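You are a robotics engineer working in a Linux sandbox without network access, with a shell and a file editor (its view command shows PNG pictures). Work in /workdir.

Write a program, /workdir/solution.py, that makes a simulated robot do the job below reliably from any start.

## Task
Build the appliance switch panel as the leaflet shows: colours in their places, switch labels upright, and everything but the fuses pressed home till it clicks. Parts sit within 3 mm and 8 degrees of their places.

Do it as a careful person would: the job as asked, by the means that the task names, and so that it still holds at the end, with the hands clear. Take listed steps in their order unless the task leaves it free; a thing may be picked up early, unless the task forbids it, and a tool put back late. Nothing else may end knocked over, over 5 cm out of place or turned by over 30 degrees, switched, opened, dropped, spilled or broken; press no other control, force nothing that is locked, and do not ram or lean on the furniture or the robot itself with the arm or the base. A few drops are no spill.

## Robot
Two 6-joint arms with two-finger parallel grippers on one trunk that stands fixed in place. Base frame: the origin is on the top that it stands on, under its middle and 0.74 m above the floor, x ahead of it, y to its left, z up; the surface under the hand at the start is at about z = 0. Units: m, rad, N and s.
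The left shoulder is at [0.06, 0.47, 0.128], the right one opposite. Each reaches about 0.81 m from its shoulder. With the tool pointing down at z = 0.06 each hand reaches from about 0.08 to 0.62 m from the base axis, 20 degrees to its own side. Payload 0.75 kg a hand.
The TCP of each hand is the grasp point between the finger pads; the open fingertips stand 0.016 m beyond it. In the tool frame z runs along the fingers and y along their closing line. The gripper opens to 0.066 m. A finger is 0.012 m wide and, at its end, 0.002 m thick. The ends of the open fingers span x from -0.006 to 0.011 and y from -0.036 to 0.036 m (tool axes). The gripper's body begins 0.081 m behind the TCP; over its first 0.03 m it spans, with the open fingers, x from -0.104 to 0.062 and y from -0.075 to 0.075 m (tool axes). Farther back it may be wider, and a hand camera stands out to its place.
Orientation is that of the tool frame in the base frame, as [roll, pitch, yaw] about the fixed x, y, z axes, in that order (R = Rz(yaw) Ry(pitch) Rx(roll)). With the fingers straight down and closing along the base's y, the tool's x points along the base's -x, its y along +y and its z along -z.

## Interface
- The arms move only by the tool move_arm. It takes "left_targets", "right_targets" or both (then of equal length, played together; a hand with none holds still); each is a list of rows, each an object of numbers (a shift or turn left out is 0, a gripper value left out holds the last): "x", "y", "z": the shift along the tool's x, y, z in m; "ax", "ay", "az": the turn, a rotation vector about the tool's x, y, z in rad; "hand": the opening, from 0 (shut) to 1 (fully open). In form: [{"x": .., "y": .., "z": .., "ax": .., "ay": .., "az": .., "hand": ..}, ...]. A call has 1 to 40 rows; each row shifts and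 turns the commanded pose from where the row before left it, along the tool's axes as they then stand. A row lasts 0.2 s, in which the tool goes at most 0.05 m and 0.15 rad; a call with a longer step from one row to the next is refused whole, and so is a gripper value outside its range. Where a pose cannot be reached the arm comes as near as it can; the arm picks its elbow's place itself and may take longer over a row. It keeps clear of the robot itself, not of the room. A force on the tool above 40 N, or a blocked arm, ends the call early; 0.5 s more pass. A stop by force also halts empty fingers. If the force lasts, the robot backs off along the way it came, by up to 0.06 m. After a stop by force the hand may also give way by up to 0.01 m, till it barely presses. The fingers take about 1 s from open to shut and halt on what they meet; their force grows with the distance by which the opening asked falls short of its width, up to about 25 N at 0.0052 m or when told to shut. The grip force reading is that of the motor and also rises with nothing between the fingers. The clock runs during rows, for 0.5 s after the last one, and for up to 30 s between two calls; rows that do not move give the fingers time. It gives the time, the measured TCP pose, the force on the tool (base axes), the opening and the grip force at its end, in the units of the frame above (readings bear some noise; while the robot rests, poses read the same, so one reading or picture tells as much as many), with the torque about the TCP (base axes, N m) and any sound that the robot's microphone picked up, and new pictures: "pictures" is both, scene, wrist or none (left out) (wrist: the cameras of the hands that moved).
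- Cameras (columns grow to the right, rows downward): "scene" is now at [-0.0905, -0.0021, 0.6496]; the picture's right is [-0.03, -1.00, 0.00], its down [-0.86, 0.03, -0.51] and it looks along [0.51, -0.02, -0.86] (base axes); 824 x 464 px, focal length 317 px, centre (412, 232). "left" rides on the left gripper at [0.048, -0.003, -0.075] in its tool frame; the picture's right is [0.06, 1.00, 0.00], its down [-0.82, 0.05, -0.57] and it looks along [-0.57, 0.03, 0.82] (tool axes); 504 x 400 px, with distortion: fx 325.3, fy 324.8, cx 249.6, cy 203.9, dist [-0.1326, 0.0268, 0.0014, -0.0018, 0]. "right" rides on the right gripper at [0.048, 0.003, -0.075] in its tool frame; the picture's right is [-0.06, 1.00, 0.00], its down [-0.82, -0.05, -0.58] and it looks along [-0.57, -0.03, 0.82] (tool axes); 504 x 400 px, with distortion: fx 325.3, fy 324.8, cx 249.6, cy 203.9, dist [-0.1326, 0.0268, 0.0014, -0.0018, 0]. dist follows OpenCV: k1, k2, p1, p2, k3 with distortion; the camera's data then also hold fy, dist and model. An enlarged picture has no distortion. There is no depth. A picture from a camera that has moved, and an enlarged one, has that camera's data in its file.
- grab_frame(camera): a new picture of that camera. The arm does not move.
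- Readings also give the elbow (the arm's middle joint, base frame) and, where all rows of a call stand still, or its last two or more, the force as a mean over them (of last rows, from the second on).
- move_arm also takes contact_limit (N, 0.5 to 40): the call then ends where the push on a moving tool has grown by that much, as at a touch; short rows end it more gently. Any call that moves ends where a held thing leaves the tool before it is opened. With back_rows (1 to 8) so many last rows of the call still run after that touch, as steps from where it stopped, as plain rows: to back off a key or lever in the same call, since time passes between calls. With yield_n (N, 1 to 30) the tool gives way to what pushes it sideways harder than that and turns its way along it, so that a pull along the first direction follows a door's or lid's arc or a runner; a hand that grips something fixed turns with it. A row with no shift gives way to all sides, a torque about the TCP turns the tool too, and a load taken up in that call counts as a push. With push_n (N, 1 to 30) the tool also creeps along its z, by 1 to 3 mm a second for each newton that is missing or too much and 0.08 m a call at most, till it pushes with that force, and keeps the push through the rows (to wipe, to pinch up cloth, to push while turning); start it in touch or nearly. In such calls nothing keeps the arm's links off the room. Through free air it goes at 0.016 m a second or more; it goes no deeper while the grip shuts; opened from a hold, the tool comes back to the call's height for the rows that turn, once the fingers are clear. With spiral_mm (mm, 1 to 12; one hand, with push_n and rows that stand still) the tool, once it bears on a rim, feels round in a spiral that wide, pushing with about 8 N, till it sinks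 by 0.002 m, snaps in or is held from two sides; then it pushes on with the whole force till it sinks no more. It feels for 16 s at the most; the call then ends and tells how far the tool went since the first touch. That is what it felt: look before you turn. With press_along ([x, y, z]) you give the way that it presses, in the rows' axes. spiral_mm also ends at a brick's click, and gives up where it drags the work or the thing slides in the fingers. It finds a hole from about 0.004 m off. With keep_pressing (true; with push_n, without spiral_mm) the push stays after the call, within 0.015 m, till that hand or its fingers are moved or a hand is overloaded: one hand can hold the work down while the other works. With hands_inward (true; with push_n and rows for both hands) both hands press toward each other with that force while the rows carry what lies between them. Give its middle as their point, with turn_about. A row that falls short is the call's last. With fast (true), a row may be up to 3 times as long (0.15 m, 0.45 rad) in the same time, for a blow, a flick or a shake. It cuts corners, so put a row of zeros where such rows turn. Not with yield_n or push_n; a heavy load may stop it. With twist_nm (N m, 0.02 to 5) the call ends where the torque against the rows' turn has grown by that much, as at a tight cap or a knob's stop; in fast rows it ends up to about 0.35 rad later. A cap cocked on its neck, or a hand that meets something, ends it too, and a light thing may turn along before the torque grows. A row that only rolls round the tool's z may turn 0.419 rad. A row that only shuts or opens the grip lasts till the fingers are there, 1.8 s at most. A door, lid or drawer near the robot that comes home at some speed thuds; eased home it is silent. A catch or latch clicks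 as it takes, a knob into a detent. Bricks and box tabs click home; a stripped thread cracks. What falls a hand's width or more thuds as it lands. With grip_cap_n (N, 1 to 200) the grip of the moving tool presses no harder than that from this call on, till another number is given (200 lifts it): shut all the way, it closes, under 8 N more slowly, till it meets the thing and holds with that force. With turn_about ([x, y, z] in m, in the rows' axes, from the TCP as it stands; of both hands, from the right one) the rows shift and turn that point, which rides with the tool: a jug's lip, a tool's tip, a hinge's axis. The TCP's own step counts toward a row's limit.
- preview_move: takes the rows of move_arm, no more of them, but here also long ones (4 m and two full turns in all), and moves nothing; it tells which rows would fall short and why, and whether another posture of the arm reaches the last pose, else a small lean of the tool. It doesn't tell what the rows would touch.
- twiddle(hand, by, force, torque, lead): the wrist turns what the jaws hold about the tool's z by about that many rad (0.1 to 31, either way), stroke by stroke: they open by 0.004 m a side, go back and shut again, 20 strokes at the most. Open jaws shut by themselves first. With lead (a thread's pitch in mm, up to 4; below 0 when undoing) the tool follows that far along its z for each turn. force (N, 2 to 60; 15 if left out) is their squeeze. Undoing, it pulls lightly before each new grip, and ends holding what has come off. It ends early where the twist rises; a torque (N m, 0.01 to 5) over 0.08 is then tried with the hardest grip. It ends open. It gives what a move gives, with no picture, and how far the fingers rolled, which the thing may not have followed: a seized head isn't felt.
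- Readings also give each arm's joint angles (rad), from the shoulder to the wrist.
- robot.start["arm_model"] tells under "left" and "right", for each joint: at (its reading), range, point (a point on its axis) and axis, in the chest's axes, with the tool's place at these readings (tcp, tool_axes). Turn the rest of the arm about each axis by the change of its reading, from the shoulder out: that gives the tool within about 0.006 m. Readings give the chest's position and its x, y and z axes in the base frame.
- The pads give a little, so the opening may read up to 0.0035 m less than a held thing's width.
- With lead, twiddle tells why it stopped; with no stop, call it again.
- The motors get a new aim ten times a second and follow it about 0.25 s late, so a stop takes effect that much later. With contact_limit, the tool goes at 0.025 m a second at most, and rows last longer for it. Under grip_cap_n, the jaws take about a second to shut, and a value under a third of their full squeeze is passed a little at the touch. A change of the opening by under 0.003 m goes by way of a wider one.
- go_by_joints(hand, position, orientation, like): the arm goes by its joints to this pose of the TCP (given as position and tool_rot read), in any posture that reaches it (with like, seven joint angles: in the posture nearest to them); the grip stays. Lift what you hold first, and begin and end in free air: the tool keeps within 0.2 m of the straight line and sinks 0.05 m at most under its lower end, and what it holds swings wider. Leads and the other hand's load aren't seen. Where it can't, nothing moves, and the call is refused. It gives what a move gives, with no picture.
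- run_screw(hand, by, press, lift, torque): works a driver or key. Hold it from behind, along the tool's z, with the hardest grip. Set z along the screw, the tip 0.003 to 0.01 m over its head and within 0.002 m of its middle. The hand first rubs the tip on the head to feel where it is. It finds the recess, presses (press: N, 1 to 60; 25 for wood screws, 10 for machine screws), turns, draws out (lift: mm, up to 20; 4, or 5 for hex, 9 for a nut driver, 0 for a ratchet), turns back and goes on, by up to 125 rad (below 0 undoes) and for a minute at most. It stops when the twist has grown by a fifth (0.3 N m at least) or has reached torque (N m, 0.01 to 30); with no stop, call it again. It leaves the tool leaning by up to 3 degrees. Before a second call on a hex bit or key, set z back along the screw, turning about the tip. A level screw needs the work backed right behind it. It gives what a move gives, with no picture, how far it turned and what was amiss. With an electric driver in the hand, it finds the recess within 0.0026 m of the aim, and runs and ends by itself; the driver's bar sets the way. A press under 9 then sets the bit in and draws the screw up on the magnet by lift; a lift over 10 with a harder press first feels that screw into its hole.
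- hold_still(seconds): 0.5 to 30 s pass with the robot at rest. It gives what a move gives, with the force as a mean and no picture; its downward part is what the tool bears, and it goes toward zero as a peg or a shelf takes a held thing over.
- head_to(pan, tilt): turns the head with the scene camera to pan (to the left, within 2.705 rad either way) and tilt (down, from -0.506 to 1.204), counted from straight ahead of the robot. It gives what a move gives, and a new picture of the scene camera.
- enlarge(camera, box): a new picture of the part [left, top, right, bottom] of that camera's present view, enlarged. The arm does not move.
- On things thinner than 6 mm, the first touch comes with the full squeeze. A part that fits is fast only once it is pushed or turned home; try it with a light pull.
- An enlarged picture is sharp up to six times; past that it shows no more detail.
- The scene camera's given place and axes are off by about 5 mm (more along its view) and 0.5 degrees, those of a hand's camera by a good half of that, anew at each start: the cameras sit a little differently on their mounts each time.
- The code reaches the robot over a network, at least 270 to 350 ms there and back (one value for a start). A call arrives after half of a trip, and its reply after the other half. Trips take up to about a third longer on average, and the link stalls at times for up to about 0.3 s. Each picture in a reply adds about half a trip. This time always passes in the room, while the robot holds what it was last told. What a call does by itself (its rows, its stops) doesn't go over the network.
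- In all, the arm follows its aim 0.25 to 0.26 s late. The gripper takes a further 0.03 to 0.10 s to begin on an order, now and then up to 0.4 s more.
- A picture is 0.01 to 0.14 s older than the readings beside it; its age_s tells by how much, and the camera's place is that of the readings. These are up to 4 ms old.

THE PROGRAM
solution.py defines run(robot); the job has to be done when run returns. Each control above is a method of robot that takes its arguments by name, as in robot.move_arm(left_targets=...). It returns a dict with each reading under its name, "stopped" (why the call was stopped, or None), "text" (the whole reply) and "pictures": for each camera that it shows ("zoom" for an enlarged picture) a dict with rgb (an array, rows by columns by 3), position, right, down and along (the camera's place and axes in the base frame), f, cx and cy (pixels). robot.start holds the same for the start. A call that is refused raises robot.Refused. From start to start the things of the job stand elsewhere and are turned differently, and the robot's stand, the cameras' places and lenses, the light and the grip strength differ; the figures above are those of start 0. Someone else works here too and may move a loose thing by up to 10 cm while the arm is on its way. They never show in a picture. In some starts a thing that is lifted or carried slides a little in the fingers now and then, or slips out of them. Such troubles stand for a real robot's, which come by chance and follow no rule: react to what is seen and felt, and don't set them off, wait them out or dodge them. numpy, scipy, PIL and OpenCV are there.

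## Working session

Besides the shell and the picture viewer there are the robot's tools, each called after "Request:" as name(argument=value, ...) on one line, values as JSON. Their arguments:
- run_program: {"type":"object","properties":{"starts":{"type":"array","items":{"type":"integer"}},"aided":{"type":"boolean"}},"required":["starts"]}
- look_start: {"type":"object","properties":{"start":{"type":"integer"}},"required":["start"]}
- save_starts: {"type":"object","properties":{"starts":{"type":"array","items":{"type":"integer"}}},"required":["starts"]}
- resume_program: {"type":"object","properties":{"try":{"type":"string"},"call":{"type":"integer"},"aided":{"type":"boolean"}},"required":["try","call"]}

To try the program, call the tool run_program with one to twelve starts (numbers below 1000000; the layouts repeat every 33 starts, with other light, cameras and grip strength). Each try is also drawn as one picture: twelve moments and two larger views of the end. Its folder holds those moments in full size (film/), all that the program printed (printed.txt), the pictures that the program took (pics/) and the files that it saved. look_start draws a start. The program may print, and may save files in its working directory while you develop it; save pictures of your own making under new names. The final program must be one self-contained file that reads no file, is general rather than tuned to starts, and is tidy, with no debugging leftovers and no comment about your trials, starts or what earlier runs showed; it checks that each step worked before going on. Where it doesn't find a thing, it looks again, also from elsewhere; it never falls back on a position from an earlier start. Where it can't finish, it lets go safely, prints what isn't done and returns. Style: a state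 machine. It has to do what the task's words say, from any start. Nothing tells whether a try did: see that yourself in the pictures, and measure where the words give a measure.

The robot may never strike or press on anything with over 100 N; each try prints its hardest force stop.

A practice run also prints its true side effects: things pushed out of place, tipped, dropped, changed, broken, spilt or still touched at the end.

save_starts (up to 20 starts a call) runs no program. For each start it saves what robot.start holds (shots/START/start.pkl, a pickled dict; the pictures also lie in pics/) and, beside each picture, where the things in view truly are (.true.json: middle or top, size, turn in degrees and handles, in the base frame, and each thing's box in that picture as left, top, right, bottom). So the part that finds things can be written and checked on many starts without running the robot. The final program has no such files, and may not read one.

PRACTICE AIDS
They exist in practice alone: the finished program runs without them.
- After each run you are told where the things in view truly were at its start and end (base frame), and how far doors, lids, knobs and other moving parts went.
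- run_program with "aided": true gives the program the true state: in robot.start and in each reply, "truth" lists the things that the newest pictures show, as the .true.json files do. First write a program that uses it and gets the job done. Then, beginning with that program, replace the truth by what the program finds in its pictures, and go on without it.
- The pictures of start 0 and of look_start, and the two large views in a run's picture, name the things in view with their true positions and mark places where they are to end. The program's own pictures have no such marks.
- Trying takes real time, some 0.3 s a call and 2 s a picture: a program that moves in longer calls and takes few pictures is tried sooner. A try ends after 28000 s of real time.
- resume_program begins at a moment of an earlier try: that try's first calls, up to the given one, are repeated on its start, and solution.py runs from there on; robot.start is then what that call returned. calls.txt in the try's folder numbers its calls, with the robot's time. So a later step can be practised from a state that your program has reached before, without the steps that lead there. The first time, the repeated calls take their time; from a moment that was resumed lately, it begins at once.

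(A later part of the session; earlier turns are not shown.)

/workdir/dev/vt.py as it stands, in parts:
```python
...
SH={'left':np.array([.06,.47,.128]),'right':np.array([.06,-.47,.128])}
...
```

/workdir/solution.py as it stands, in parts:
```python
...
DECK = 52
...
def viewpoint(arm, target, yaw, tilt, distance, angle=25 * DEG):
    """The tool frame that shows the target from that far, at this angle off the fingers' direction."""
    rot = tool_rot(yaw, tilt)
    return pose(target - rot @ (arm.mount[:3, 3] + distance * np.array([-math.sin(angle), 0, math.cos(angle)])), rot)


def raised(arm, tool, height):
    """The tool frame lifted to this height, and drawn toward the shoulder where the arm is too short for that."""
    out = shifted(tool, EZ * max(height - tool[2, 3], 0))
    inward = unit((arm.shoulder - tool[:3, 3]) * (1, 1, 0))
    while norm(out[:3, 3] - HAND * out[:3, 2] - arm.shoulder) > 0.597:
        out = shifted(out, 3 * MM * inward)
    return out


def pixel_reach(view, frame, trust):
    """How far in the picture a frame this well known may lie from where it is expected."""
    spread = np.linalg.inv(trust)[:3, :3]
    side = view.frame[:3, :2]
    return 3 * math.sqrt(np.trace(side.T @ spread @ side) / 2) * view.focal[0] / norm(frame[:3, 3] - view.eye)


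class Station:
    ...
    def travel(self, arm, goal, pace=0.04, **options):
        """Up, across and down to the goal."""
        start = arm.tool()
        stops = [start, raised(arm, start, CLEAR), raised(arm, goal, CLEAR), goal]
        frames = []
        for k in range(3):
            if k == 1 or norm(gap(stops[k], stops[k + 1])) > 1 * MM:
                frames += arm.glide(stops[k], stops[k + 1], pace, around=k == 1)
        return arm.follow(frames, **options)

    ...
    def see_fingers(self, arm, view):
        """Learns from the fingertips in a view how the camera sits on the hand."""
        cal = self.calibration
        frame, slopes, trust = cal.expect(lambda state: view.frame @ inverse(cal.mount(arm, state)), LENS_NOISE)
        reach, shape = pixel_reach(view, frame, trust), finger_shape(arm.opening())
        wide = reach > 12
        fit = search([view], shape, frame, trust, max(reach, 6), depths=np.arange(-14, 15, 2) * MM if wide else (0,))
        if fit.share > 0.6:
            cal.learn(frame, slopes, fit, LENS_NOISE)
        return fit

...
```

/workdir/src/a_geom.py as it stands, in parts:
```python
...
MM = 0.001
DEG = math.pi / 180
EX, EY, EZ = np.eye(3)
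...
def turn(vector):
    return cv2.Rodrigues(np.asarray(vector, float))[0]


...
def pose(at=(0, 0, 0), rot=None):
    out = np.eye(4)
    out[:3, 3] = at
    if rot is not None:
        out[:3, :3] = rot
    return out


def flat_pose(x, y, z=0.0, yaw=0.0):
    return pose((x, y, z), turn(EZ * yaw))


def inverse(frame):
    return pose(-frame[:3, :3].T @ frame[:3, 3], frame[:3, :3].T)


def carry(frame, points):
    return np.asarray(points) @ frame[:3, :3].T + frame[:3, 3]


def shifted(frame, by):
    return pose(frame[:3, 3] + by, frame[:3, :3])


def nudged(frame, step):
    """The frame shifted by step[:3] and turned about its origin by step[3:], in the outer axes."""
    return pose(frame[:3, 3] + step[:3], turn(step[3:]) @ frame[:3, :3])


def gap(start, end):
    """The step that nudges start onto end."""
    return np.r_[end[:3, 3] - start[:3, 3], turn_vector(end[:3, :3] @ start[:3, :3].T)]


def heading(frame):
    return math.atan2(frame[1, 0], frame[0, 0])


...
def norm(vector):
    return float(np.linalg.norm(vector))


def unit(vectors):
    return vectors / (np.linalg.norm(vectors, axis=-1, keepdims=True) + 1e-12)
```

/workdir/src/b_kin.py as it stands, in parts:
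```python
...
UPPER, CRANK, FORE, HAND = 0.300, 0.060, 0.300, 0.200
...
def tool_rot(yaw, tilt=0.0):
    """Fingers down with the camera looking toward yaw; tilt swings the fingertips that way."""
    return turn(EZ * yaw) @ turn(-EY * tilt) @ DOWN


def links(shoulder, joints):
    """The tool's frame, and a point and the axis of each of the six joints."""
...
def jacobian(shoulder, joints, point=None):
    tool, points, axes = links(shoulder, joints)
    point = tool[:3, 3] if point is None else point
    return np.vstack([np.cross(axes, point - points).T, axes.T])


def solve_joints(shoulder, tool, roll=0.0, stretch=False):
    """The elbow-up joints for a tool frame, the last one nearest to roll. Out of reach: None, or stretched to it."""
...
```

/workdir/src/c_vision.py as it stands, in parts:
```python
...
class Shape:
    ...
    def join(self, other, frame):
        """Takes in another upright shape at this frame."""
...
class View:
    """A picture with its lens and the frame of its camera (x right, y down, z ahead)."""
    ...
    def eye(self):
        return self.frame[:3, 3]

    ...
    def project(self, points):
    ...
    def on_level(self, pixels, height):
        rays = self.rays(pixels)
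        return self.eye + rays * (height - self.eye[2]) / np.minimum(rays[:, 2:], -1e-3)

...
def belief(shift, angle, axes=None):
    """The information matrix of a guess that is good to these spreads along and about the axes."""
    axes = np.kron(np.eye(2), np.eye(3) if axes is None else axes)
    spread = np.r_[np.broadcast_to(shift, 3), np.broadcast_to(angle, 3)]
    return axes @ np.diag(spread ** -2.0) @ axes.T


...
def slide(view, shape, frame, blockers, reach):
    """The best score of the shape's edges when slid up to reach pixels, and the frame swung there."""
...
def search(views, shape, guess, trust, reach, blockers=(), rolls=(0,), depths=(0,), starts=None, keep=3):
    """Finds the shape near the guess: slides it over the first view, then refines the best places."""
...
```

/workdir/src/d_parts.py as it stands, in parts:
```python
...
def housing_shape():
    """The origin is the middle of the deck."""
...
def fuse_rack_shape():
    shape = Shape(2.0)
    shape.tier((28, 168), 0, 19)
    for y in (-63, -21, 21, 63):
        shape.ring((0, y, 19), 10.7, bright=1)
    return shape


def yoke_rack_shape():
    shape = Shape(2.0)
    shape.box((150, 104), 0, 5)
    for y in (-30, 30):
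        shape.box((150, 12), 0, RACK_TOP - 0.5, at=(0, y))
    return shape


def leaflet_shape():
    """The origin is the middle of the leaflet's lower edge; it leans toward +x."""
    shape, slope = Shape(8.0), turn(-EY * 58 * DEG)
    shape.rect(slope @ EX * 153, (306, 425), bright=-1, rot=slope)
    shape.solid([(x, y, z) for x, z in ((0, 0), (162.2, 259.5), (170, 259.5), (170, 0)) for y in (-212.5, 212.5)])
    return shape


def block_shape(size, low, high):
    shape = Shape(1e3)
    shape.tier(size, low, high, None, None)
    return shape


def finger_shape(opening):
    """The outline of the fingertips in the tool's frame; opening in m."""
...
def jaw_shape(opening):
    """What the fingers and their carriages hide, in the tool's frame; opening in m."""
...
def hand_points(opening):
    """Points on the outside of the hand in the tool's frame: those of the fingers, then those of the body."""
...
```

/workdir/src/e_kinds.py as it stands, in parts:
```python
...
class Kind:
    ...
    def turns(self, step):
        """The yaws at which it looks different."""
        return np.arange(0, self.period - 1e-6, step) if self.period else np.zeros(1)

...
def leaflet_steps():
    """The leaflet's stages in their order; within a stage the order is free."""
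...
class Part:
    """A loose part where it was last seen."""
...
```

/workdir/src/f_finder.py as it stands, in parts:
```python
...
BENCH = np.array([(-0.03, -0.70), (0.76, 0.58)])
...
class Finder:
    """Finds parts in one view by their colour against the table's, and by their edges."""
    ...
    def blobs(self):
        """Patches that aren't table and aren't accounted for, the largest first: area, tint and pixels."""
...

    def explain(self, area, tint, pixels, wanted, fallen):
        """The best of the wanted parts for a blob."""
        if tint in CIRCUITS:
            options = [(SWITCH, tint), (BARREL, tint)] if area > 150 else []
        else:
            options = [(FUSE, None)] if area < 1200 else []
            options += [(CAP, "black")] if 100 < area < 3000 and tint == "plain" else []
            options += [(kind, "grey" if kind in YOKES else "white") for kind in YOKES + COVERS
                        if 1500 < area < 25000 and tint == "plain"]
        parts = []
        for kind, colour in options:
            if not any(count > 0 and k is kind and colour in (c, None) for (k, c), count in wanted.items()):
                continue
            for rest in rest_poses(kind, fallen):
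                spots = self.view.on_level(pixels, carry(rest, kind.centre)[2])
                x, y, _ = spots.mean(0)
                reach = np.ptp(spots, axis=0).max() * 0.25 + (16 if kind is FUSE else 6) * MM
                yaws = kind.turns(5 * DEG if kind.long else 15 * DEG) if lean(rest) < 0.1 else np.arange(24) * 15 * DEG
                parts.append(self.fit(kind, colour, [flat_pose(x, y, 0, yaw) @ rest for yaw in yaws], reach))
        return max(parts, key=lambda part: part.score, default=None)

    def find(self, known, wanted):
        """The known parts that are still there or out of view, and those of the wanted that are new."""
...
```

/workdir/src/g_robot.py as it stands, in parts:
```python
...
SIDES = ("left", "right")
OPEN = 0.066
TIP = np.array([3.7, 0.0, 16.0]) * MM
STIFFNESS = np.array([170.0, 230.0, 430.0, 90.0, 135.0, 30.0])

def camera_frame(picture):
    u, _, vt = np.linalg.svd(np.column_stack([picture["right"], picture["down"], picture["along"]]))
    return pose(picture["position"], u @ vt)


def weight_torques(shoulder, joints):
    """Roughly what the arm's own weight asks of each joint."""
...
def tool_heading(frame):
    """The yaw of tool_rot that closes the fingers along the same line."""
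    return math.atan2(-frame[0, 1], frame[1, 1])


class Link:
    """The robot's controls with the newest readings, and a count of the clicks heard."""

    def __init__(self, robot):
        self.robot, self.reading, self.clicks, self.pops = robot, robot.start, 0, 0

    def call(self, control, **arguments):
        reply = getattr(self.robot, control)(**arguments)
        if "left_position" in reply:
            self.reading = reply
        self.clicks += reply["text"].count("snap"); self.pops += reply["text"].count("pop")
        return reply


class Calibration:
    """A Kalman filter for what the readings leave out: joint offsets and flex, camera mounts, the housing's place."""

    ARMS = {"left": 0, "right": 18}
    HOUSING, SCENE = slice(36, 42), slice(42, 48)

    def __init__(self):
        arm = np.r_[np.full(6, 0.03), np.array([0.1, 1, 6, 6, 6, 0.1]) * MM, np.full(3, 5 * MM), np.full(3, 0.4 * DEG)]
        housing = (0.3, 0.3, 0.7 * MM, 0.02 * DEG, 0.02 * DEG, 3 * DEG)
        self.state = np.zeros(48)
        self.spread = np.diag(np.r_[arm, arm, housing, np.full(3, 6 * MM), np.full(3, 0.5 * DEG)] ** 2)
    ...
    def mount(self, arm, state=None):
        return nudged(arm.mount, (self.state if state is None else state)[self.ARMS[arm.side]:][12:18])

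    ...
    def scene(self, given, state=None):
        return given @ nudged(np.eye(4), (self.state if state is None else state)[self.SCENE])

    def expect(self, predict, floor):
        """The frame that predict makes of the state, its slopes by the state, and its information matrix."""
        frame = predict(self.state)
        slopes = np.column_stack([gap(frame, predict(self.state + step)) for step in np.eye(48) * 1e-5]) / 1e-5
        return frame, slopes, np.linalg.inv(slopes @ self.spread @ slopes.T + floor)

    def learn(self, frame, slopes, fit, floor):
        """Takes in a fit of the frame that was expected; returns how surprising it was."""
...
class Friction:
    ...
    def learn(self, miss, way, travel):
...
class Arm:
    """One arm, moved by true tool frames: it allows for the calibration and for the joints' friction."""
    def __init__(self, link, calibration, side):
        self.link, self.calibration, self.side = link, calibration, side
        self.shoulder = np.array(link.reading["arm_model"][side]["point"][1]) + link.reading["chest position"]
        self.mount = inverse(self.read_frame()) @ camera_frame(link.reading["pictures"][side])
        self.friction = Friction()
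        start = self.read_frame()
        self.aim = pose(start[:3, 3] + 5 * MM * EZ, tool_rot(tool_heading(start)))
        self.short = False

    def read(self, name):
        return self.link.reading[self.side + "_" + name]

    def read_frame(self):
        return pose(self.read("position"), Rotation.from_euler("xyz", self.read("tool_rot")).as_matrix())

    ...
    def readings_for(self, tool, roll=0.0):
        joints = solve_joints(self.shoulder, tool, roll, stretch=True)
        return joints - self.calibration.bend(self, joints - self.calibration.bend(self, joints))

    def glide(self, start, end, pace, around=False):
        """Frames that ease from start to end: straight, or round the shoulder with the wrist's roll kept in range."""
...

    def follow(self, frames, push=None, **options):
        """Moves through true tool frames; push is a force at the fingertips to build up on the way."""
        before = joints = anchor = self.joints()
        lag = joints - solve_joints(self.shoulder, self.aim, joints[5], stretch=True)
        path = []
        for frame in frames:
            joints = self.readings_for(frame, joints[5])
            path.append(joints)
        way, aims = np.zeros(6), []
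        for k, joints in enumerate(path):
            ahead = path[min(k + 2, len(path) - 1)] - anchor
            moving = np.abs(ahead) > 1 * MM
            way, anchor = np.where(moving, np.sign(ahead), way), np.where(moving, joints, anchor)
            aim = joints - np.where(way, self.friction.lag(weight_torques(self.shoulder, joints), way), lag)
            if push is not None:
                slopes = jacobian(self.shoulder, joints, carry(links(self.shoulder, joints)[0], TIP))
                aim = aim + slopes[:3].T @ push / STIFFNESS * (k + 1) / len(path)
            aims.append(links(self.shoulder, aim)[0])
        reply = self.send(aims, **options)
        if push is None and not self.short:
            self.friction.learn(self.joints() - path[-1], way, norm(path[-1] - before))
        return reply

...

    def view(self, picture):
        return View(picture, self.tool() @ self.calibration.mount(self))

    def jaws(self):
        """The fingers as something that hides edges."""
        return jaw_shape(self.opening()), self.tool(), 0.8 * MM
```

```bash
cd /workdir; python3 - <<'E'
p='/workdir/src/g_robot.py'; s=open(p).read()
a=s.index('class Link:'); b=s.index('class Calibration:')
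s=s[:a]+'''class Link:
    """The robot's controls with the newest readings, and the sounds heard, call by call."""

    def __init__(self, robot):
        self.robot, self.reading, self.sounds = robot, robot.start, []

    def call(self, control, **arguments):
        reply = getattr(self.robot, control)(**arguments)
        if "left_position" in reply:
            self.reading = reply
        if reply.get("heard"):
            self.sounds.append(str(reply["heard"]))
        return reply

    def heard(self, sound, since):
        return any(sound in sounds for sounds in self.sounds[since:])

    def clicked(self, since):
        """Whether a catch has taken since that many sounds, with nothing coming loose afterwards."""
        catches = [sounds for sounds in self.sounds[since:] if "snap" in sounds or "pop" in sounds]
        return bool(catches) and "pop" not in catches[-1]


'''+s[b:]
a=s.index('    def follow(self'); b=s.index('    def view(self, picture)')
s=s[:a]+'''    def follow(self, frames, free=True, **options):
        """Moves through true tool frames; only in free air does the miss at the end tell about friction."""
        before = joints = anchor = self.joints()
        lag = joints - self.aim_joints()
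        path = []
        for frame in frames:
            joints = self.readings_for(frame, joints[5])
            path.append(joints)
        way, aims = np.zeros(6), []
        for k, joints in enumerate(path):
            ahead = path[min(k + 2, len(path) - 1)] - anchor
            moving = np.abs(ahead) > 1 * MM
            way, anchor = np.where(moving, np.sign(ahead), way), np.where(moving, joints, anchor)
            aim = joints - np.where(way, self.friction.lag(weight_torques(self.shoulder, joints), way), lag)
            aims.append(links(self.shoulder, aim)[0])
        reply = self.send(aims, **options)
        if free and not self.short:
            self.friction.learn(self.joints() - path[-1], way, norm(path[-1] - before))
        return reply

    def aim_joints(self):
        return solve_joints(self.shoulder, self.aim, self.joints()[5], stretch=True)

    def bear(self, force, **options):
        """Winds up the joints so that the fingertips push with this much more force; returns their give in m/N."""
        joints = self.aim_joints()
        slopes = jacobian(self.shoulder, joints, carry(self.aim, TIP))[:3]
        self.send([links(self.shoulder, joints + slopes.T @ force / STIFFNESS)[0]], **options)
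        return float((slopes.T @ unit(force)) ** 2 @ (1 / STIFFNESS))

    def rows(self, aims, shift, angle):
        """Rows that lead through these aims in steps no longer than shift and angle, and the last aim."""
        rows, now = [], self.aim
        for aim in aims:
            step = gap(now, aim)
            count = math.ceil(max(norm(step[:3]) / shift, norm(step[3:]) / angle, 1e-9))
            for _ in range(count):
                local = np.kron(np.eye(2), now[:3, :3].T) @ step / count
                rows.append(dict(zip(("x", "y", "z", "ax", "ay", "az"), map(float, local))))
                now = nudged(now, step / count)
        return rows, now

    def can_follow(self, frames):
        """Asks the robot whether it would keep clear of itself on the way through these frames."""
        stride = math.ceil(len(frames) / 30)
        aims = [links(self.shoulder, self.readings_for(frame))[0] for frame in frames[::-stride][::-1]]
        reply = self.link.call("preview_move", **{self.side + "_targets": self.rows(aims, 1.0, 3.0)[0]})
        return "robot's body" not in reply["text"]

    def send(self, aims, hand=None, still=0, picture=False, **options):
        """Plays these aims as rows, one after the other."""
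        rows, self.aim = self.rows(aims, 0.049, 0.148)
        if hand is not None:
            rows = rows or [{}]
            rows[0]["hand"] = float(np.clip(hand / OPEN, 0, 1))
        rows += [{}] * still
        while rows:
            batch, rows = rows[:40], rows[40:]
            pictures = "wrist" if picture and not rows else "none"
            reply = self.link.call("move_arm", **{self.side + "_targets": batch}, pictures=pictures, **options)
            self.short = bool(reply["stopped"]) or any("out of reach" in key for key in reply)
            if self.short:
                self.aim = self.read_frame()
                break
        if picture and self.side not in reply["pictures"]:
            reply = self.link.call("grab_frame", camera=self.side)
        return self.view(reply["pictures"][self.side]) if picture else None

'''+s[b:]
s=s.replace('''        reply = self.send(aims, **options)
        if free and''','''        view = self.send(aims, **options)
        if free and''').replace('''norm(path[-1] - before))
        return reply''','''norm(path[-1] - before))
        return view''')
s=s.replace('''        return jaw_shape(self.opening()), self.tool(), 0.8 * MM''','''        return jaw_shape(self.opening()), self.tool()

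    def foot(self):
        at = pose(self.shoulder * (1, 1, 0))
        return [(FOOT, at), (COLUMN, at)]

    def limbs(self):
        tool, points, _ = links(self.shoulder, self.joints())
        return [rod(points[1], points[2], 90), rod(points[2], points[4], 70), rod(points[4], tool[:3, 3], 150)]''')
s=s.replace('''def camera_frame(picture):''','''def rod(start, end, width):
    """A drum of this width in mm round a line, as a shape and its frame."""
    way = unit(end - start)
    rot = turn(unit(np.cross(EZ, way)) * math.acos(np.clip(way[2], -1, 1)))
    return block_shape(width, -width / 2, norm(end - start) / MM + width / 2), pose(start, rot)


FOOT, COLUMN = block_shape(226, 0, 8), block_shape(152, 0, 200)
MAST = [(block_shape(104, 0, 45), np.eye(4)), (block_shape(76, 0, 95), np.eye(4)),
        rod(np.array([-0.002, 0, 0.1]), np.array([-0.09, 0, 0.5]), 40)]


def camera_frame(picture):''')
open(p,'w').write(s)
E
cat > src/h_station.py <<'E'
# ---------------------------------------------------------------- looking and moving about

CLEAR = 0.155
ARM_NOISE = np.linalg.inv(belief(0.6 * MM, 0.15 * DEG))
LENS_NOISE = np.linalg.inv(belief(0.2 * MM, 0.15 * DEG))
JOINT_LOW = np.array([-2.9, -1.6, 0.56, -1.3, 0.25, -2.85])
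JOINT_HIGH = np.array([2.9, 1.15, 2.9, 1.3, 2.05, 2.85])


def joints_for(arm, tool):
    """The joints for a tool frame, if they keep well within their ranges."""
    joints = solve_joints(arm.shoulder, tool)
    return joints if joints is not None and ((joints > JOINT_LOW) & (joints < JOINT_HIGH)).all() else None


def viewpoint(arm, target, yaw, tilt, distance, angle=25 * DEG):
    """The tool frame that shows the target from that far, at this angle off the fingers' direction."""
    rot = tool_rot(yaw, tilt)
    return pose(target - rot @ (arm.mount[:3, 3] + distance * np.array([-math.sin(angle), 0, math.cos(angle)])), rot)


def raised(arm, tool, height):
    """The tool frame lifted to this height, and drawn toward the shoulder where the arm is too short for that."""
    out = shifted(tool, EZ * max(height - tool[2, 3], 0))
    inward = unit((arm.shoulder - tool[:3, 3]) * (1, 1, 0))
    while norm(out[:3, 3] - HAND * out[:3, 2] - arm.shoulder) > 0.597:
        out = shifted(out, 3 * MM * inward)
    return out


def pixel_reach(view, frame, trust):
    """How far in the picture a frame this well known may lie from where it is expected."""
    spread = np.linalg.inv(trust)[:3, :3]
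    side = view.frame[:3, :2]
    return 3 * math.sqrt(np.trace(side.T @ spread @ side) / 2) * view.focal[0] / norm(frame[:3, 3] - view.eye)


def clearance(points, things, limit=30 * MM):
    """How far each point, in an array of any shape, lies from the table and the things."""
    flat = points.reshape(-1, 3)
    out = np.minimum(flat[:, 2] + 3 * MM, limit)
    for shape, frame in things:
        radius = np.linalg.norm(np.vstack(shape.corners), axis=1).max() + limit
        near = np.flatnonzero((np.abs(flat[:, 0] - frame[0, 3]) < radius) & (np.abs(flat[:, 1] - frame[1, 3]) < radius))
        out[near] = np.minimum(out[near], shape.distance(carry(inverse(frame), flat[near]), limit))
    return out.reshape(points.shape[:-1])


def hand_room(tools, opening, things, lifts=(0,)):
    """For each tool frame, lifted by each of the lifts, the least clearance of the fingers and of the body."""
    tools = np.array(tools).reshape(-1, 4, 4)
    rooms = []
    for points in hand_points(opening):
        placed = points @ tools[:, :3, :3].transpose(0, 2, 1) + tools[:, None, :3, 3]
        rooms.append(np.min([clearance(placed + EZ * lift, things).min(1) for lift in lifts], axis=0))
    return rooms


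def spot_shape(view, shape, starts, height):
    """Looks for a fixed thing that stands level at this height, near any of the starts."""
    tried = sorted((slide(view, shape, start, (), 24) for start in starts), key=lambda t: -t[0])
    fits = []
    for _, frame in tried[:6]:
        x, y, z = view.on_level(view.project(frame[:3, 3]), height)[0]
        fits.append(search([view], shape, flat_pose(x, y, z, heading(frame)), belief((0.02, 0.02, 0.003), (0.004, 0.01, 0.1)),
                           8, rolls=np.arange(-3, 4, 3) * DEG, keep=1))
    return max(fits, key=lambda fit: fit.share)


class Station:
    """Both arms, the cameras, the panel as far as it is built and what lies round it."""

    def __init__(self, robot):
        self.link = Link(robot)
        self.calibration = Calibration()
        self.arms = [Arm(self.link, self.calibration, side) for side in SIDES]
        self.panel = housing_shape()
        self.fixtures, self.parts, self.clutter = {}, [], []
        self.overview = None

    def housing(self):
        return self.calibration.housing()

    def fixed_things(self):
        return [(self.panel, self.housing()), *MAST, *self.arms[0].foot(), *self.arms[1].foot()]

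    def obstacles(self, without=None):
        return (self.fixed_things() + list(self.fixtures.values()) + self.clutter
                + [(part.kind.shape, part.frame) for part in self.parts if part is not without])

    # moving

    def route(self, arm, goal, pace=0.04):
        """Up, across and down to the goal."""
        start = arm.tool()
        rises = [raised(arm, frame, min(frame[2, 3] + 0.05, CLEAR)) for frame in (start, goal)]
        stops = [start, raised(arm, start, CLEAR), raised(arm, goal, CLEAR), goal]
        for k, rise, end in ((3, rises[1], stops[2]), (1, rises[0], stops[1])):
            if norm((end - rise)[:2, 3]) > 5 * MM:
                stops.insert(k, rise)
        frames = []
        for start, end in zip(stops, stops[1:]):
            if norm(gap(start, end)) > 1 * MM:
                frames += arm.glide(start, end, pace, around=min(start[2, 3], end[2, 3]) > CLEAR - 1 * MM)
        return frames or [goal]

    def travel(self, arm, goal, pace=0.04, **options):
        for other in self.arms:
            if other is not arm:
                self.park(other)
        return arm.follow(self.route(arm, goal, pace), **options)

    def park(self, arm):
        yaw = math.copysign(35 * DEG, arm.shoulder[1])
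        spot = pose(arm.shoulder + np.array([0.27 * math.cos(yaw), 0.27 * math.sin(yaw), 0.09]), tool_rot(yaw))
        for _ in range(3):
            if norm(gap(arm.tool(), spot)[:3]) > 0.04:
                arm.follow(self.route(arm, spot, 0.05))

    # calibrating

    def scene_view(self, picture):
        return View(picture, self.calibration.scene(camera_frame(picture)))

    def zoom(self, box):
        return self.link.call("enlarge", camera="scene", box=[float(edge) for edge in box])["pictures"]["zoom"]

    def find_housing(self, tilt):
        """Finds the housing with the scene camera, and learns from it how that camera sits."""
        cal = self.calibration
        self.overview = self.link.call("head_to", pan=0.0, tilt=tilt)["pictures"]["scene"]
        view = self.scene_view(self.overview)
        starts = [flat_pose(x, y, DECK * MM, yaw * DEG) for x in (0.2, 0.28, 0.36, 0.44)
                  for y in np.arange(-0.24, 0.25, 0.08) for yaw in (-5, 0, 5)]
        rough = spot_shape(view, self.panel, starts, DECK * MM)
        if rough.share < 0.5:
            return False
        cal.state[36:38] = rough.frame[:2, 3]
        middle = view.project(rough.frame[:3, 3])[0]
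        picture = self.zoom(np.r_[middle - view.size / 7, middle + view.size / 7])
        view, given = self.scene_view(picture), camera_frame(picture)
        frame, slopes, trust = cal.expect(
            lambda state: view.frame @ inverse(cal.scene(given, state)) @ cal.housing(state), LENS_NOISE)
        fit = search([view], self.panel, rough.frame, trust, 16)
        if fit.share > 0.6:
            cal.learn(frame, slopes, fit, LENS_NOISE)
        return fit.share > 0.6

    def find_fixtures(self):
        """Finds the leaflet and the fuse rack, which the hands must keep clear of."""
        view, (x, y, _) = self.scene_view(self.overview), self.housing()[:3, 3]
        for name, shape, xs, ys, yaws in (
                ("leaflet", leaflet_shape(), (0.15, 0.25, 0.35, 0.45), np.arange(-0.3, 0.31, 0.1), (-6, -3, 0, 3, 6)),
                ("fuse rack", fuse_rack_shape(), (0.02, 0.1, 0.18), (-0.3, -0.23), (0,))):
            fit = spot_shape(view, shape, [flat_pose(x + a, y + b, 0, c * DEG) for a, b, c in product(xs, ys, yaws)], 0.0)
            if fit.share > 0.5:
                self.fixtures[name] = (shape, flat_pose(*fit.frame[:2, 3], 0, heading(fit.frame)))

    def see_fingers(self, arm, view):
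        """Learns from the fingertips in a view how the camera sits on the hand."""
        cal = self.calibration
        frame, slopes, trust = cal.expect(lambda state: view.frame @ inverse(cal.mount(arm, state)), LENS_NOISE)
        reach, shape = pixel_reach(view, frame, trust), finger_shape(arm.opening())
        fit = search([view], shape, frame, trust, max(reach, 6), depths=np.arange(-14, 15, 2) * MM if reach > 12 else (0,))
        if fit.share > 0.6:
            cal.learn(frame, slopes, fit, LENS_NOISE)
        return fit.share > 0.6

    def see_panel(self, arm, view, hiding=()):
        """Finds the panel in a hand's view and learns from it; returns its frame as the arm now reckons, or None."""
        cal, joints = self.calibration, arm.joints()
        frame, slopes, trust = cal.expect(lambda state: view.frame @ inverse(
            cal.tool(arm, joints, state) @ cal.mount(arm, state)) @ cal.housing(state), ARM_NOISE)
        reach = pixel_reach(view, frame, trust)
        blockers, wide = [(*thing, 1 * MM) for thing in (arm.jaws(), *hiding)], reach > 16
        fit = search([view], self.panel, frame, trust / 4, max(reach, 8), blockers, keep=3 if wide else 1,
                     rolls=np.arange(-4, 5, 2) * DEG if wide else (0,), depths=(-12 * MM, 0, 12 * MM) if wide else (0,))
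        if fit.share < 0.55:
            return None
        seen = inverse(view.frame) @ fit.frame
        cal.learn(frame, slopes, fit, ARM_NOISE)
        view.frame = arm.tool() @ cal.mount(arm)
        return view.frame @ seen

    def calibrate(self, arm):
        """Shows the hand's camera its fingers and the housing; tells whether it saw enough of both."""
        sign = -math.copysign(1, arm.shoulder[1])
        bare = pose(arm.shoulder + (0.27, 0, 0.02), tool_rot(0, -10 * DEG))
        fingers = sum(self.see_fingers(arm, self.travel(arm, bare, hand=opening, still=4, picture=True))
                      for opening in (0.055, 0.036, 0.016))
        panels = 0
        for yaw, tilt, distance in ((60, 10, 0.24), (90, 25, 0.19), (135, 10, 0.2), (90, -5, 0.2), (20, 5, 0.2),
                                    (-20, -5, 0.2), (60, 30, 0.2), (90, 10, 0.17)):
            goal = raised(arm, viewpoint(arm, self.housing()[:3, 3], sign * yaw * DEG, tilt * DEG, distance), 0.11)
            if hand_room(goal, OPEN, self.obstacles())[1][0] > 25 * MM:
                panels += self.see_panel(arm, self.travel(arm, goal, hand=OPEN, still=1, picture=True)) is not None
        return fingers >= 2 and panels >= 3

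    # surveying

    def bench_view(self):
        """The bench as the scene camera shows it, put together from enlarged pieces."""
        plain = self.scene_view(self.overview)
        width, height = plain.size
        rows = plain.project([(BENCH[1, 0], 0, 0.04), (BENCH[0, 0] + 0.02, 0, 0)])[:, 1]
        tall = min(max(np.ptp(rows) / 2, height / 3 + 1), height / 2)
        wide, zoom = tall * width / height, height / tall
        top = np.clip(rows.mean() - tall, 0, height - 2 * tall)
        whole = dict(self.overview, f=self.overview["f"] * zoom, cx=self.overview["cx"] * zoom,
                     cy=(self.overview["cy"] - top) * zoom, rgb=np.zeros((2 * height, round(width * zoom), 3), np.uint8))
        for upper, left in product((top, top + tall), np.linspace(0, width - wide, 3)):
            piece = self.zoom((left, upper, left + wide, upper + tall))
            scale = whole["f"] / piece["f"]
            place = [(scale, 0, whole["cx"] - 0.5 - scale * (piece["cx"] - 0.5)),
                     (0, scale, whole["cy"] - 0.5 - scale * (piece["cy"] - 0.5))]
            size = whole["rgb"].shape[1::-1]
            covered = cv2.warpAffine(np.ones((height, width), np.uint8), np.array(place), size, flags=cv2.INTER_NEAREST)
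            pasted = cv2.warpAffine(np.ascontiguousarray(piece["rgb"]), np.array(place), size, borderMode=cv2.BORDER_REPLICATE)
            whole["rgb"][covered > 0] = pasted[covered > 0]
        return self.scene_view(whole)

    def finder(self, view, hiding):
        return Finder(view, list(self.fixtures.values()), self.fixed_things() + hiding)

    def survey(self, wanted):
        """Looks over the bench with both arms out of the way."""
        for arm in self.arms:
            self.park(arm)
        finder = self.finder(self.bench_view(), self.arms[0].limbs() + self.arms[1].limbs())
        self.parts = finder.find(self.parts, wanted)
        racked = [part.middle() for part in self.parts if part.kind in YOKES and part.middle()[2] > RACK_TOP * MM]
        if racked and "yoke rack" not in self.fixtures:
            self.fixtures["yoke rack"] = (yoke_rack_shape(), flat_pose(*np.mean(racked, axis=0)[:2]))
            finder.free &= ~finder.view.outline([self.fixtures["yoke rack"]], 3)
        self.clutter = finder.clutter()

    def hand_survey(self, arm, view, wanted):
        self.parts = self.finder(view, [arm.jaws()]).find(self.parts, wanted)
E
python3 - <<'E'
p='/workdir/src/f_finder.py'; s=open(p).read()
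s=s.replace('''    def explain(self''','''    def clutter(self):
        """Blocks that stand for the larger blobs which no part explains."""
        blocks = []
        for area, tint, pixels in self.blobs():
            if area > 250 and tint != "brown":
                height = min(1.1 * math.sqrt(area), 70)
                middle, size, yaw = cv2.minAreaRect(np.float32(self.view.on_level(pixels, height / 2 * MM)[:, :2] / MM))
                if min(size) > 9:
                    blocks.append((block_shape(size, 0, height), flat_pose(*np.array(middle) * MM, 0, yaw * DEG)))
        return blocks

    def explain(self''')
open(p,'w').write(s)
E
cat > src/i_plan.py <<'E'
# ---------------------------------------------------------------- choosing arm and grip

TILTS = np.arange(-30, 41, 5) * DEG
RISE = 45 * MM
RELAY_COST = 3.0


@dataclass(eq=False)
class Grip:
    """A way to hold a part: the tool's frame in the part's, the width there and what speaks against it."""

    tool: np.ndarray
    width: float
    cost: float


@dataclass(eq=False)
class Move:
    """One lift of a part from its frame to a goal, which is a step's slot or else a spot on the bench."""

    arm: Arm
    part: Part
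    grip: Grip
    frame: np.ndarray
    opening: float
    goal: np.ndarray
    step: Step
    cost: float


def grips(kind):
    """The grips from above; round parts are turned by their twins."""
    found = []
    for side, width in enumerate(kind.widths):
        yaws = () if width is None else (90, -90) if kind.period > math.pi else (90,)
        for yaw, tilt, shift in product(yaws, TILTS, (0, -22, 22, -44, 44) if kind.long else (0,)):
            rot = tool_rot((yaw - 90 * side) * DEG, tilt)
            depth = (kind.hold - kind.floor - 5 * abs(math.sin(tilt))) / math.cos(tilt)
            tool = pose((EZ * kind.hold + EY * shift) * MM - rot @ (TIP - EZ * depth * MM), rot)
            found.append(Grip(tool, width * MM, ((tilt / DEG - 5) / 24) ** 2 + (shift / 45) ** 2))
    return found


def strain(arm, tool):
    """What speaks against a tool frame for this arm: being stretched out or folded up."""
    joints = joints_for(arm, tool)
    if joints is None or joints_for(arm, shifted(tool, EZ * RISE)) is None:
        return math.inf
    return (max(0, 1.0 - joints[2]) / 0.4) ** 2 + (max(0, joints[2] - 2.5) / 0.4) ** 2 + 0.05 * joints[5] ** 2


def pose_costs(arm, tools, openings, things):
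    """For each tool frame its cost with the best of the openings, and that opening."""
    costs = np.array([strain(arm, tool) for tool in tools])
    chosen, able = np.zeros(len(tools)), np.flatnonzero(np.isfinite(costs))
    if len(able):
        tightness = []
        for rank, opening in enumerate(openings):
            fingers, body = hand_room(np.array(tools)[able], opening, things, (0, RISE / 2))
            tight = 0.5 * rank + (np.maximum(0, 7 * MM - fingers) / (3 * MM)) ** 2 + ((30 * MM - body) / (15 * MM)) ** 2
            tightness.append(np.where((fingers > 1.5 * MM) & (body > 6 * MM), tight, math.inf))
        costs[able] += np.min(tightness, axis=0)
        chosen[able] = np.array(openings)[np.argmin(tightness, axis=0)]
    return costs, chosen


class Planner:
    """Finds the cheapest way for a part into its slot, if need be by way of a spot on the bench."""

    def __init__(self, station):
        self.station, self.refused = station, []
        self.grips = {}

    def options(self, kind, frame, things, rooms):
        """For each arm and grip at this frame of a part: the cost, the twin of the frame to use and the opening."""
        ways = self.grips.setdefault(kind, grips(kind))
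        twins, table = np.array([frame @ twin for twin in kind.twins()]), {}
        for arm, width in product(self.station.arms, {grip.width for grip in ways}):
            alike = [grip for grip in ways if grip.width == width]
            tools = [twin @ grip.tool for grip in alike for twin in twins]
            costs, openings = pose_costs(arm, tools, [min(width + room, OPEN) for room in rooms], things)
            for side, tool, penalty in self.refused:
                if side == arm.side:
                    costs += penalty * (np.abs(np.array(tools) - tool)[:, :3] < (0.3, 0.3, 0.3, 0.02)).all((1, 2))
            for grip, row, opening in zip(alike, costs.reshape(len(alike), -1), openings.reshape(len(alike), -1)):
                if np.isfinite(row.min()):
                    table[arm, grip] = (row.min(), twins[row.argmin()], opening[row.argmin()])
        return table

    def refuse(self, arm, tool, penalty=math.inf):
        """Speaks against tool frames like this one from now on."""
        self.refused.append((arm.side, tool, min(penalty, 1e3)))

    def bench_options(self, part, frame):
        return self.options(part.kind, frame, self.station.obstacles(part), (15 * MM, 8 * MM))

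    def slot_options(self, step):
        table = self.options(step.kind, self.station.housing() @ step.slot, self.station.obstacles(), (4 * MM,))
        return {key: value for key, value in table.items() if key[1].width == step.kind.widths[0] * MM}

    def spots(self, part):
        """Free frames for the part on the bench between the arms."""
        grid = np.array([(x, y, 4 * MM) for x in np.arange(0.1, 0.56, 0.015) for y in np.arange(-0.36, 0.37, 0.015)])
        things = self.station.obstacles(part)
        room = np.min([shape.distance(carry(inverse(frame), grid), 0.09) for shape, frame in things], axis=0)
        far = np.max([np.linalg.norm((grid - arm.shoulder)[:, :2], axis=1) for arm in self.station.arms], axis=0)
        merit = np.where(room > min(part.kind.size[:2]) / 2 + 18 * MM, 2 * room - np.maximum(far, 0.55), -math.inf)
        outline = part.kind.corners[:, None] + np.linspace(0, 1, 9)[:, None] * (part.kind.corners * (0, -2, 0))[:, None]
        for _ in range(6):
            if np.isfinite(merit.max()):
                x, y, _ = best = grid[merit.argmax()]
                merit[np.linalg.norm(grid - best, axis=1) < 0.07] = -math.inf
                frames = [flat_pose(x, y, 0, yaw) for yaw in part.kind.turns(30 * DEG)]
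                yield from (frame for frame in frames if all(
                    shape.distance(carry(inverse(place) @ frame, outline.reshape(-1, 3)), 0.02).min() > 12 * MM
                    for shape, place in things))

    def plan(self, part, step):
        """The first move of the cheapest way, or None."""
        def best(sources, targets, goal_step=None, extra=0.0):
            moves = [Move(arm, part, grip, *sources[arm, grip][1:], targets[arm, grip][1], goal_step,
                          grip.cost + sources[arm, grip][0] + targets[arm, grip][0] + extra)
                     for arm, grip in sources if (arm, grip) in targets]
            return min(moves, key=lambda move: move.cost, default=None)

        here, there = self.bench_options(part, part.frame), self.slot_options(step)
        chosen = best(here, there, step)
        if not here or not there:
            return None
        least = sum(min(cost + key[1].cost for key, (cost, _, _) in table.items()) for table in (here, there))
        for frame in self.spots(part):
            if chosen and chosen.cost < least + RELAY_COST + 0.7:
                break
            between = self.bench_options(part, frame)
            second = best(between, there)
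            first = best(here, between, None, second.cost + RELAY_COST) if second else None
            if first and (chosen is None or first.cost < chosen.cost):
                chosen = first
        return chosen if chosen and chosen.cost < 1e3 else None
E
cat > dev/c5.py <<'E'
exec(open('/workdir/dev/vt.py').read())
import time
class FakeArm(Arm):
    def __init__(s,side): s.side=side; s.shoulder=SH[side]
def station(s):
    st=Station.__new__(Station); st.calibration=Calibration(); st.arms=[FakeArm('left'),FakeArm('right')]; st.panel=housing_shape(); st.clutter=[]
    T=things(s); y=np.mean([t['centre'][:2] for t in T if 'yoke' in t['name']],0); H=y+(.015,-.235); st.calibration.state[36:38]=H
    st.fixtures={'l':(leaflet_shape(),flat_pose(H[0]+.27,.02)),'f':(fuse_rack_shape(),flat_pose(H[0]+.1,H[1]-.235)),'y':(yoke_rack_shape(),flat_pose(*y))}
    K={k.name:k for k in YOKES+COVERS}; st.parts=[]
    for t in T:
        n=t['name']; k=K.get(n) or (SWITCH if n.endswith('switch') else BARREL if 'barrel' in n else CAP if 'cap' in n else FUSE)
        c='grey' if 'yoke' in n else 'white' if 'cover' in n else 'black' if 'cap' in n else n.split()[0]
        st.parts.append(Part(k,c,flat_pose(*t['centre'][:2],t['foot_top_z'][0],(t['yaw']+90)*DEG)))
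    return st
def show(m):
    T=m.frame@m.grip.tool; return '%s t%.0f s%.0f c%.1f'%(m.arm.side[0],math.asin(T[:3,2]@turn(EZ*tool_heading(T))[:,0])/DEG,(m.grip.tool[1,3]-0)*1e3 if m.part.kind.long else 0,m.cost)
for s in map(int,sys.argv[1:]):
    st=station(s); P=Planner(st); out=[]; t0=time.time()
    for step in leaflet_steps():
        c=[p for p in st.parts if p.kind is step.kind and p.colour==step.colour]
        if c:
            p=c[0]; txt=step.kind.name.split()[-1][:3]+':'
            for hop in range(3):
                m=P.plan(p,step)
                if m is None: txt+='NONE'; break
                txt+=show(m)
                if m.step: break
                txt+='>'; p.frame=m.goal
            st.parts.remove(p); out.append(txt)
        st.panel.join(step.kind.shape,step.slot)
    print(s,st.housing()[:2,3].round(2),round(time.time()-t0),' | '.join(out),flush=True)
E
(timeout 500 python3 dev/c5.py 10 2 4 14 > /tmp/a.txt 2>&1 &) ; timeout 500 python3 dev/c5.py 0 1 3 5; sleep 10; cat /tmp/a.txt
```

```text
0 [0.34 0.  ] 5 yok:l t0 s-4 c2.9 | yok:l t5 s-3 c3.1 | swi:l t0 s0 c0.6 | swi:l t10 s0 c0.6 | swi:l t0 s0 c0.9 | bar:l t5 s0 c0.3 | bar:l t15 s0 c0.8 | bar:l t10 s0 c0.4 | cov:r t0 s4 c0.8 | cov:r t5 s3 c1.0 | fus:r t15 s0 c2.9 | fus:r t10 s0 c2.5 | fus:r t10 s0 c2.3 | fus:r t10 s0 c2.3 | cap:l t10 s0 c0.1 | cap:r t15 s0 c0.6
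1 [ 0.34 -0.1 ] 5 yok:l t20 s2 c3.8 | yok:l t20 s46 c5.2 | swi:l t10 s0 c1.1 | swi:r t10 s0 c0.6 | swi:r t0 s0 c0.8 | bar:r t25 s0 c1.4 | bar:l t25 s0 c1.3 | bar:l t30 s0 c2.3 | cov:r t0 s4 c0.8 | cov:r t0 s4 c1.0 | fus:r t10 s0 c2.3 | fus:r t-10 s0 c2.9 | fus:r t10 s0 c2.3 | fus:r t10 s0 c2.3 | cap:r t5 s0 c0.0 | cap:r t5 s0 c0.0
3 [ 0.34 -0.1 ] 6 yok:l t20 s2 c4.1 | yok:r t20 s-46 c5.2 | swi:l t10 s0 c0.8 | swi:l t15 s0 c1.1 | swi:r t20 s0 c1.6 | bar:l t20 s0 c1.0 | bar:l t25 s0 c1.3 | bar:r t5 s0 c0.3 | cov:r t0 s4 c0.9 | cov:r t0 s4 c0.8 | fus:r t10 s0 c2.3 | fus:r t10 s0 c2.8 | fus:r t10 s0 c2.3 | fus:r t10 s0 c2.3 | cap:r t5 s0 c0.0 | cap:r t5 s0 c0.0
5 [ 0.34 -0.1 ] 5 yok:l t20 s2 c3.8 | yok:l t20 s46 c5.2 | swi:l t10 s0 c0.8 | swi:l t15 s0 c1.0 | swi:l t30 s0 c2.0 | bar:r t5 s0 c0.3 | bar:l t25 s0 c1.3 | bar:r t25 s0 c1.3 | cov:r t0 s4 c0.8 | cov:r t0 s26 c1.2 | fus:r t10 s0 c2.3 | fus:r t10 s0 c2.3 | fus:r t-10 s0 c2.9 | fus:r t10 s0 c2.3 | cap:r t5 s0 c0.0 | cap:r t5 s0 c0.0
10 [ 0.29 -0.15] 5 yok:r t10 s1 c3.1 | yok:r t15 s-0 c3.5 | swi:l t15 s0 c1.1 | swi:l t25 s0 c1.7 | swi:l t30 s0 c2.5 | bar:l t25 s0 c1.2 | bar:r t5 s0 c0.4 | bar:l t40 s0 c3.0 | cov:r t0 s26 c1.2 | cov:r t0 s4 c0.8 | fus:r t10 s0 c2.3 | fus:r t10 s0 c2.4 | fus:r t10 s0 c2.3 | fus:r t10 s0 c2.4 | cap:r t0 s0 c0.1 | cap:r t5 s0 c0.0
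2 [0.34 0.06] 5 yok:l t0 s-4 c2.9 | yok:l t0 s-4 c2.9 | swi:l t25 s0 c2.0 | swi:l t0 s0 c0.6 | swi:l t0 s0 c0.6 | bar:l t5 s0 c0.3 | bar:l t0 s0 c0.3 | bar:l t5 s0 c0.3 | cov:r t10 s1 c0.9 | cov:r t10 s-43 c2.9 | fus:r t30 s0 c4.4 | fus:r t20 s0 c3.6 | fus:l t15 s0 c2.8 | fus:r t10 s0 c2.4 | cap:r t30 s0 c1.2 | cap:r t20 s0 c0.7
4 [ 0.23 -0.05] 7 yok:l t0 s-4 c3.3 | yok:l t5 s-3 c3.0 | swi:r t0 s0 c0.7 | swi:l t0 s0 c0.5 | swi:l t5 s0 c0.5 | bar:l t5 s0 c0.3 | bar:l t5 s0 c0.4 | bar:l t10 s0 c0.4 | cov:r t0 s4 c0.9 | cov:r t0 s4 c0.8 | fus:r t10 s0 c2.3 | fus:r t10 s0 c2.3 | fus:r t10 s0 c2.4 | fus:r t10 s0 c2.3 | cap:r t5 s0 c0.0 | cap:r t5 s0 c0.0
14 [0.34 0.  ] 5 yok:l t0 s-4 c2.9 | yok:l t5 s-3 c3.1 | swi:l t0 s0 c0.8 | swi:l t0 s0 c0.6 | swi:l t5 s0 c0.8 | bar:l t5 s0 c0.3 | bar:l t5 s0 c0.3 | bar:l t10 s0 c0.4 | cov:r t0 s4 c0.8 | cov:r t10 s1 c0.9 | fus:r t15 s0 c2.9 | fus:l t10 s0 c2.3 | fus:r t10 s0 c2.3 | fus:r t10 s0 c2.3 | cap:r t-20 s0 c1.4 | cap:r t15 s0 c0.2
```

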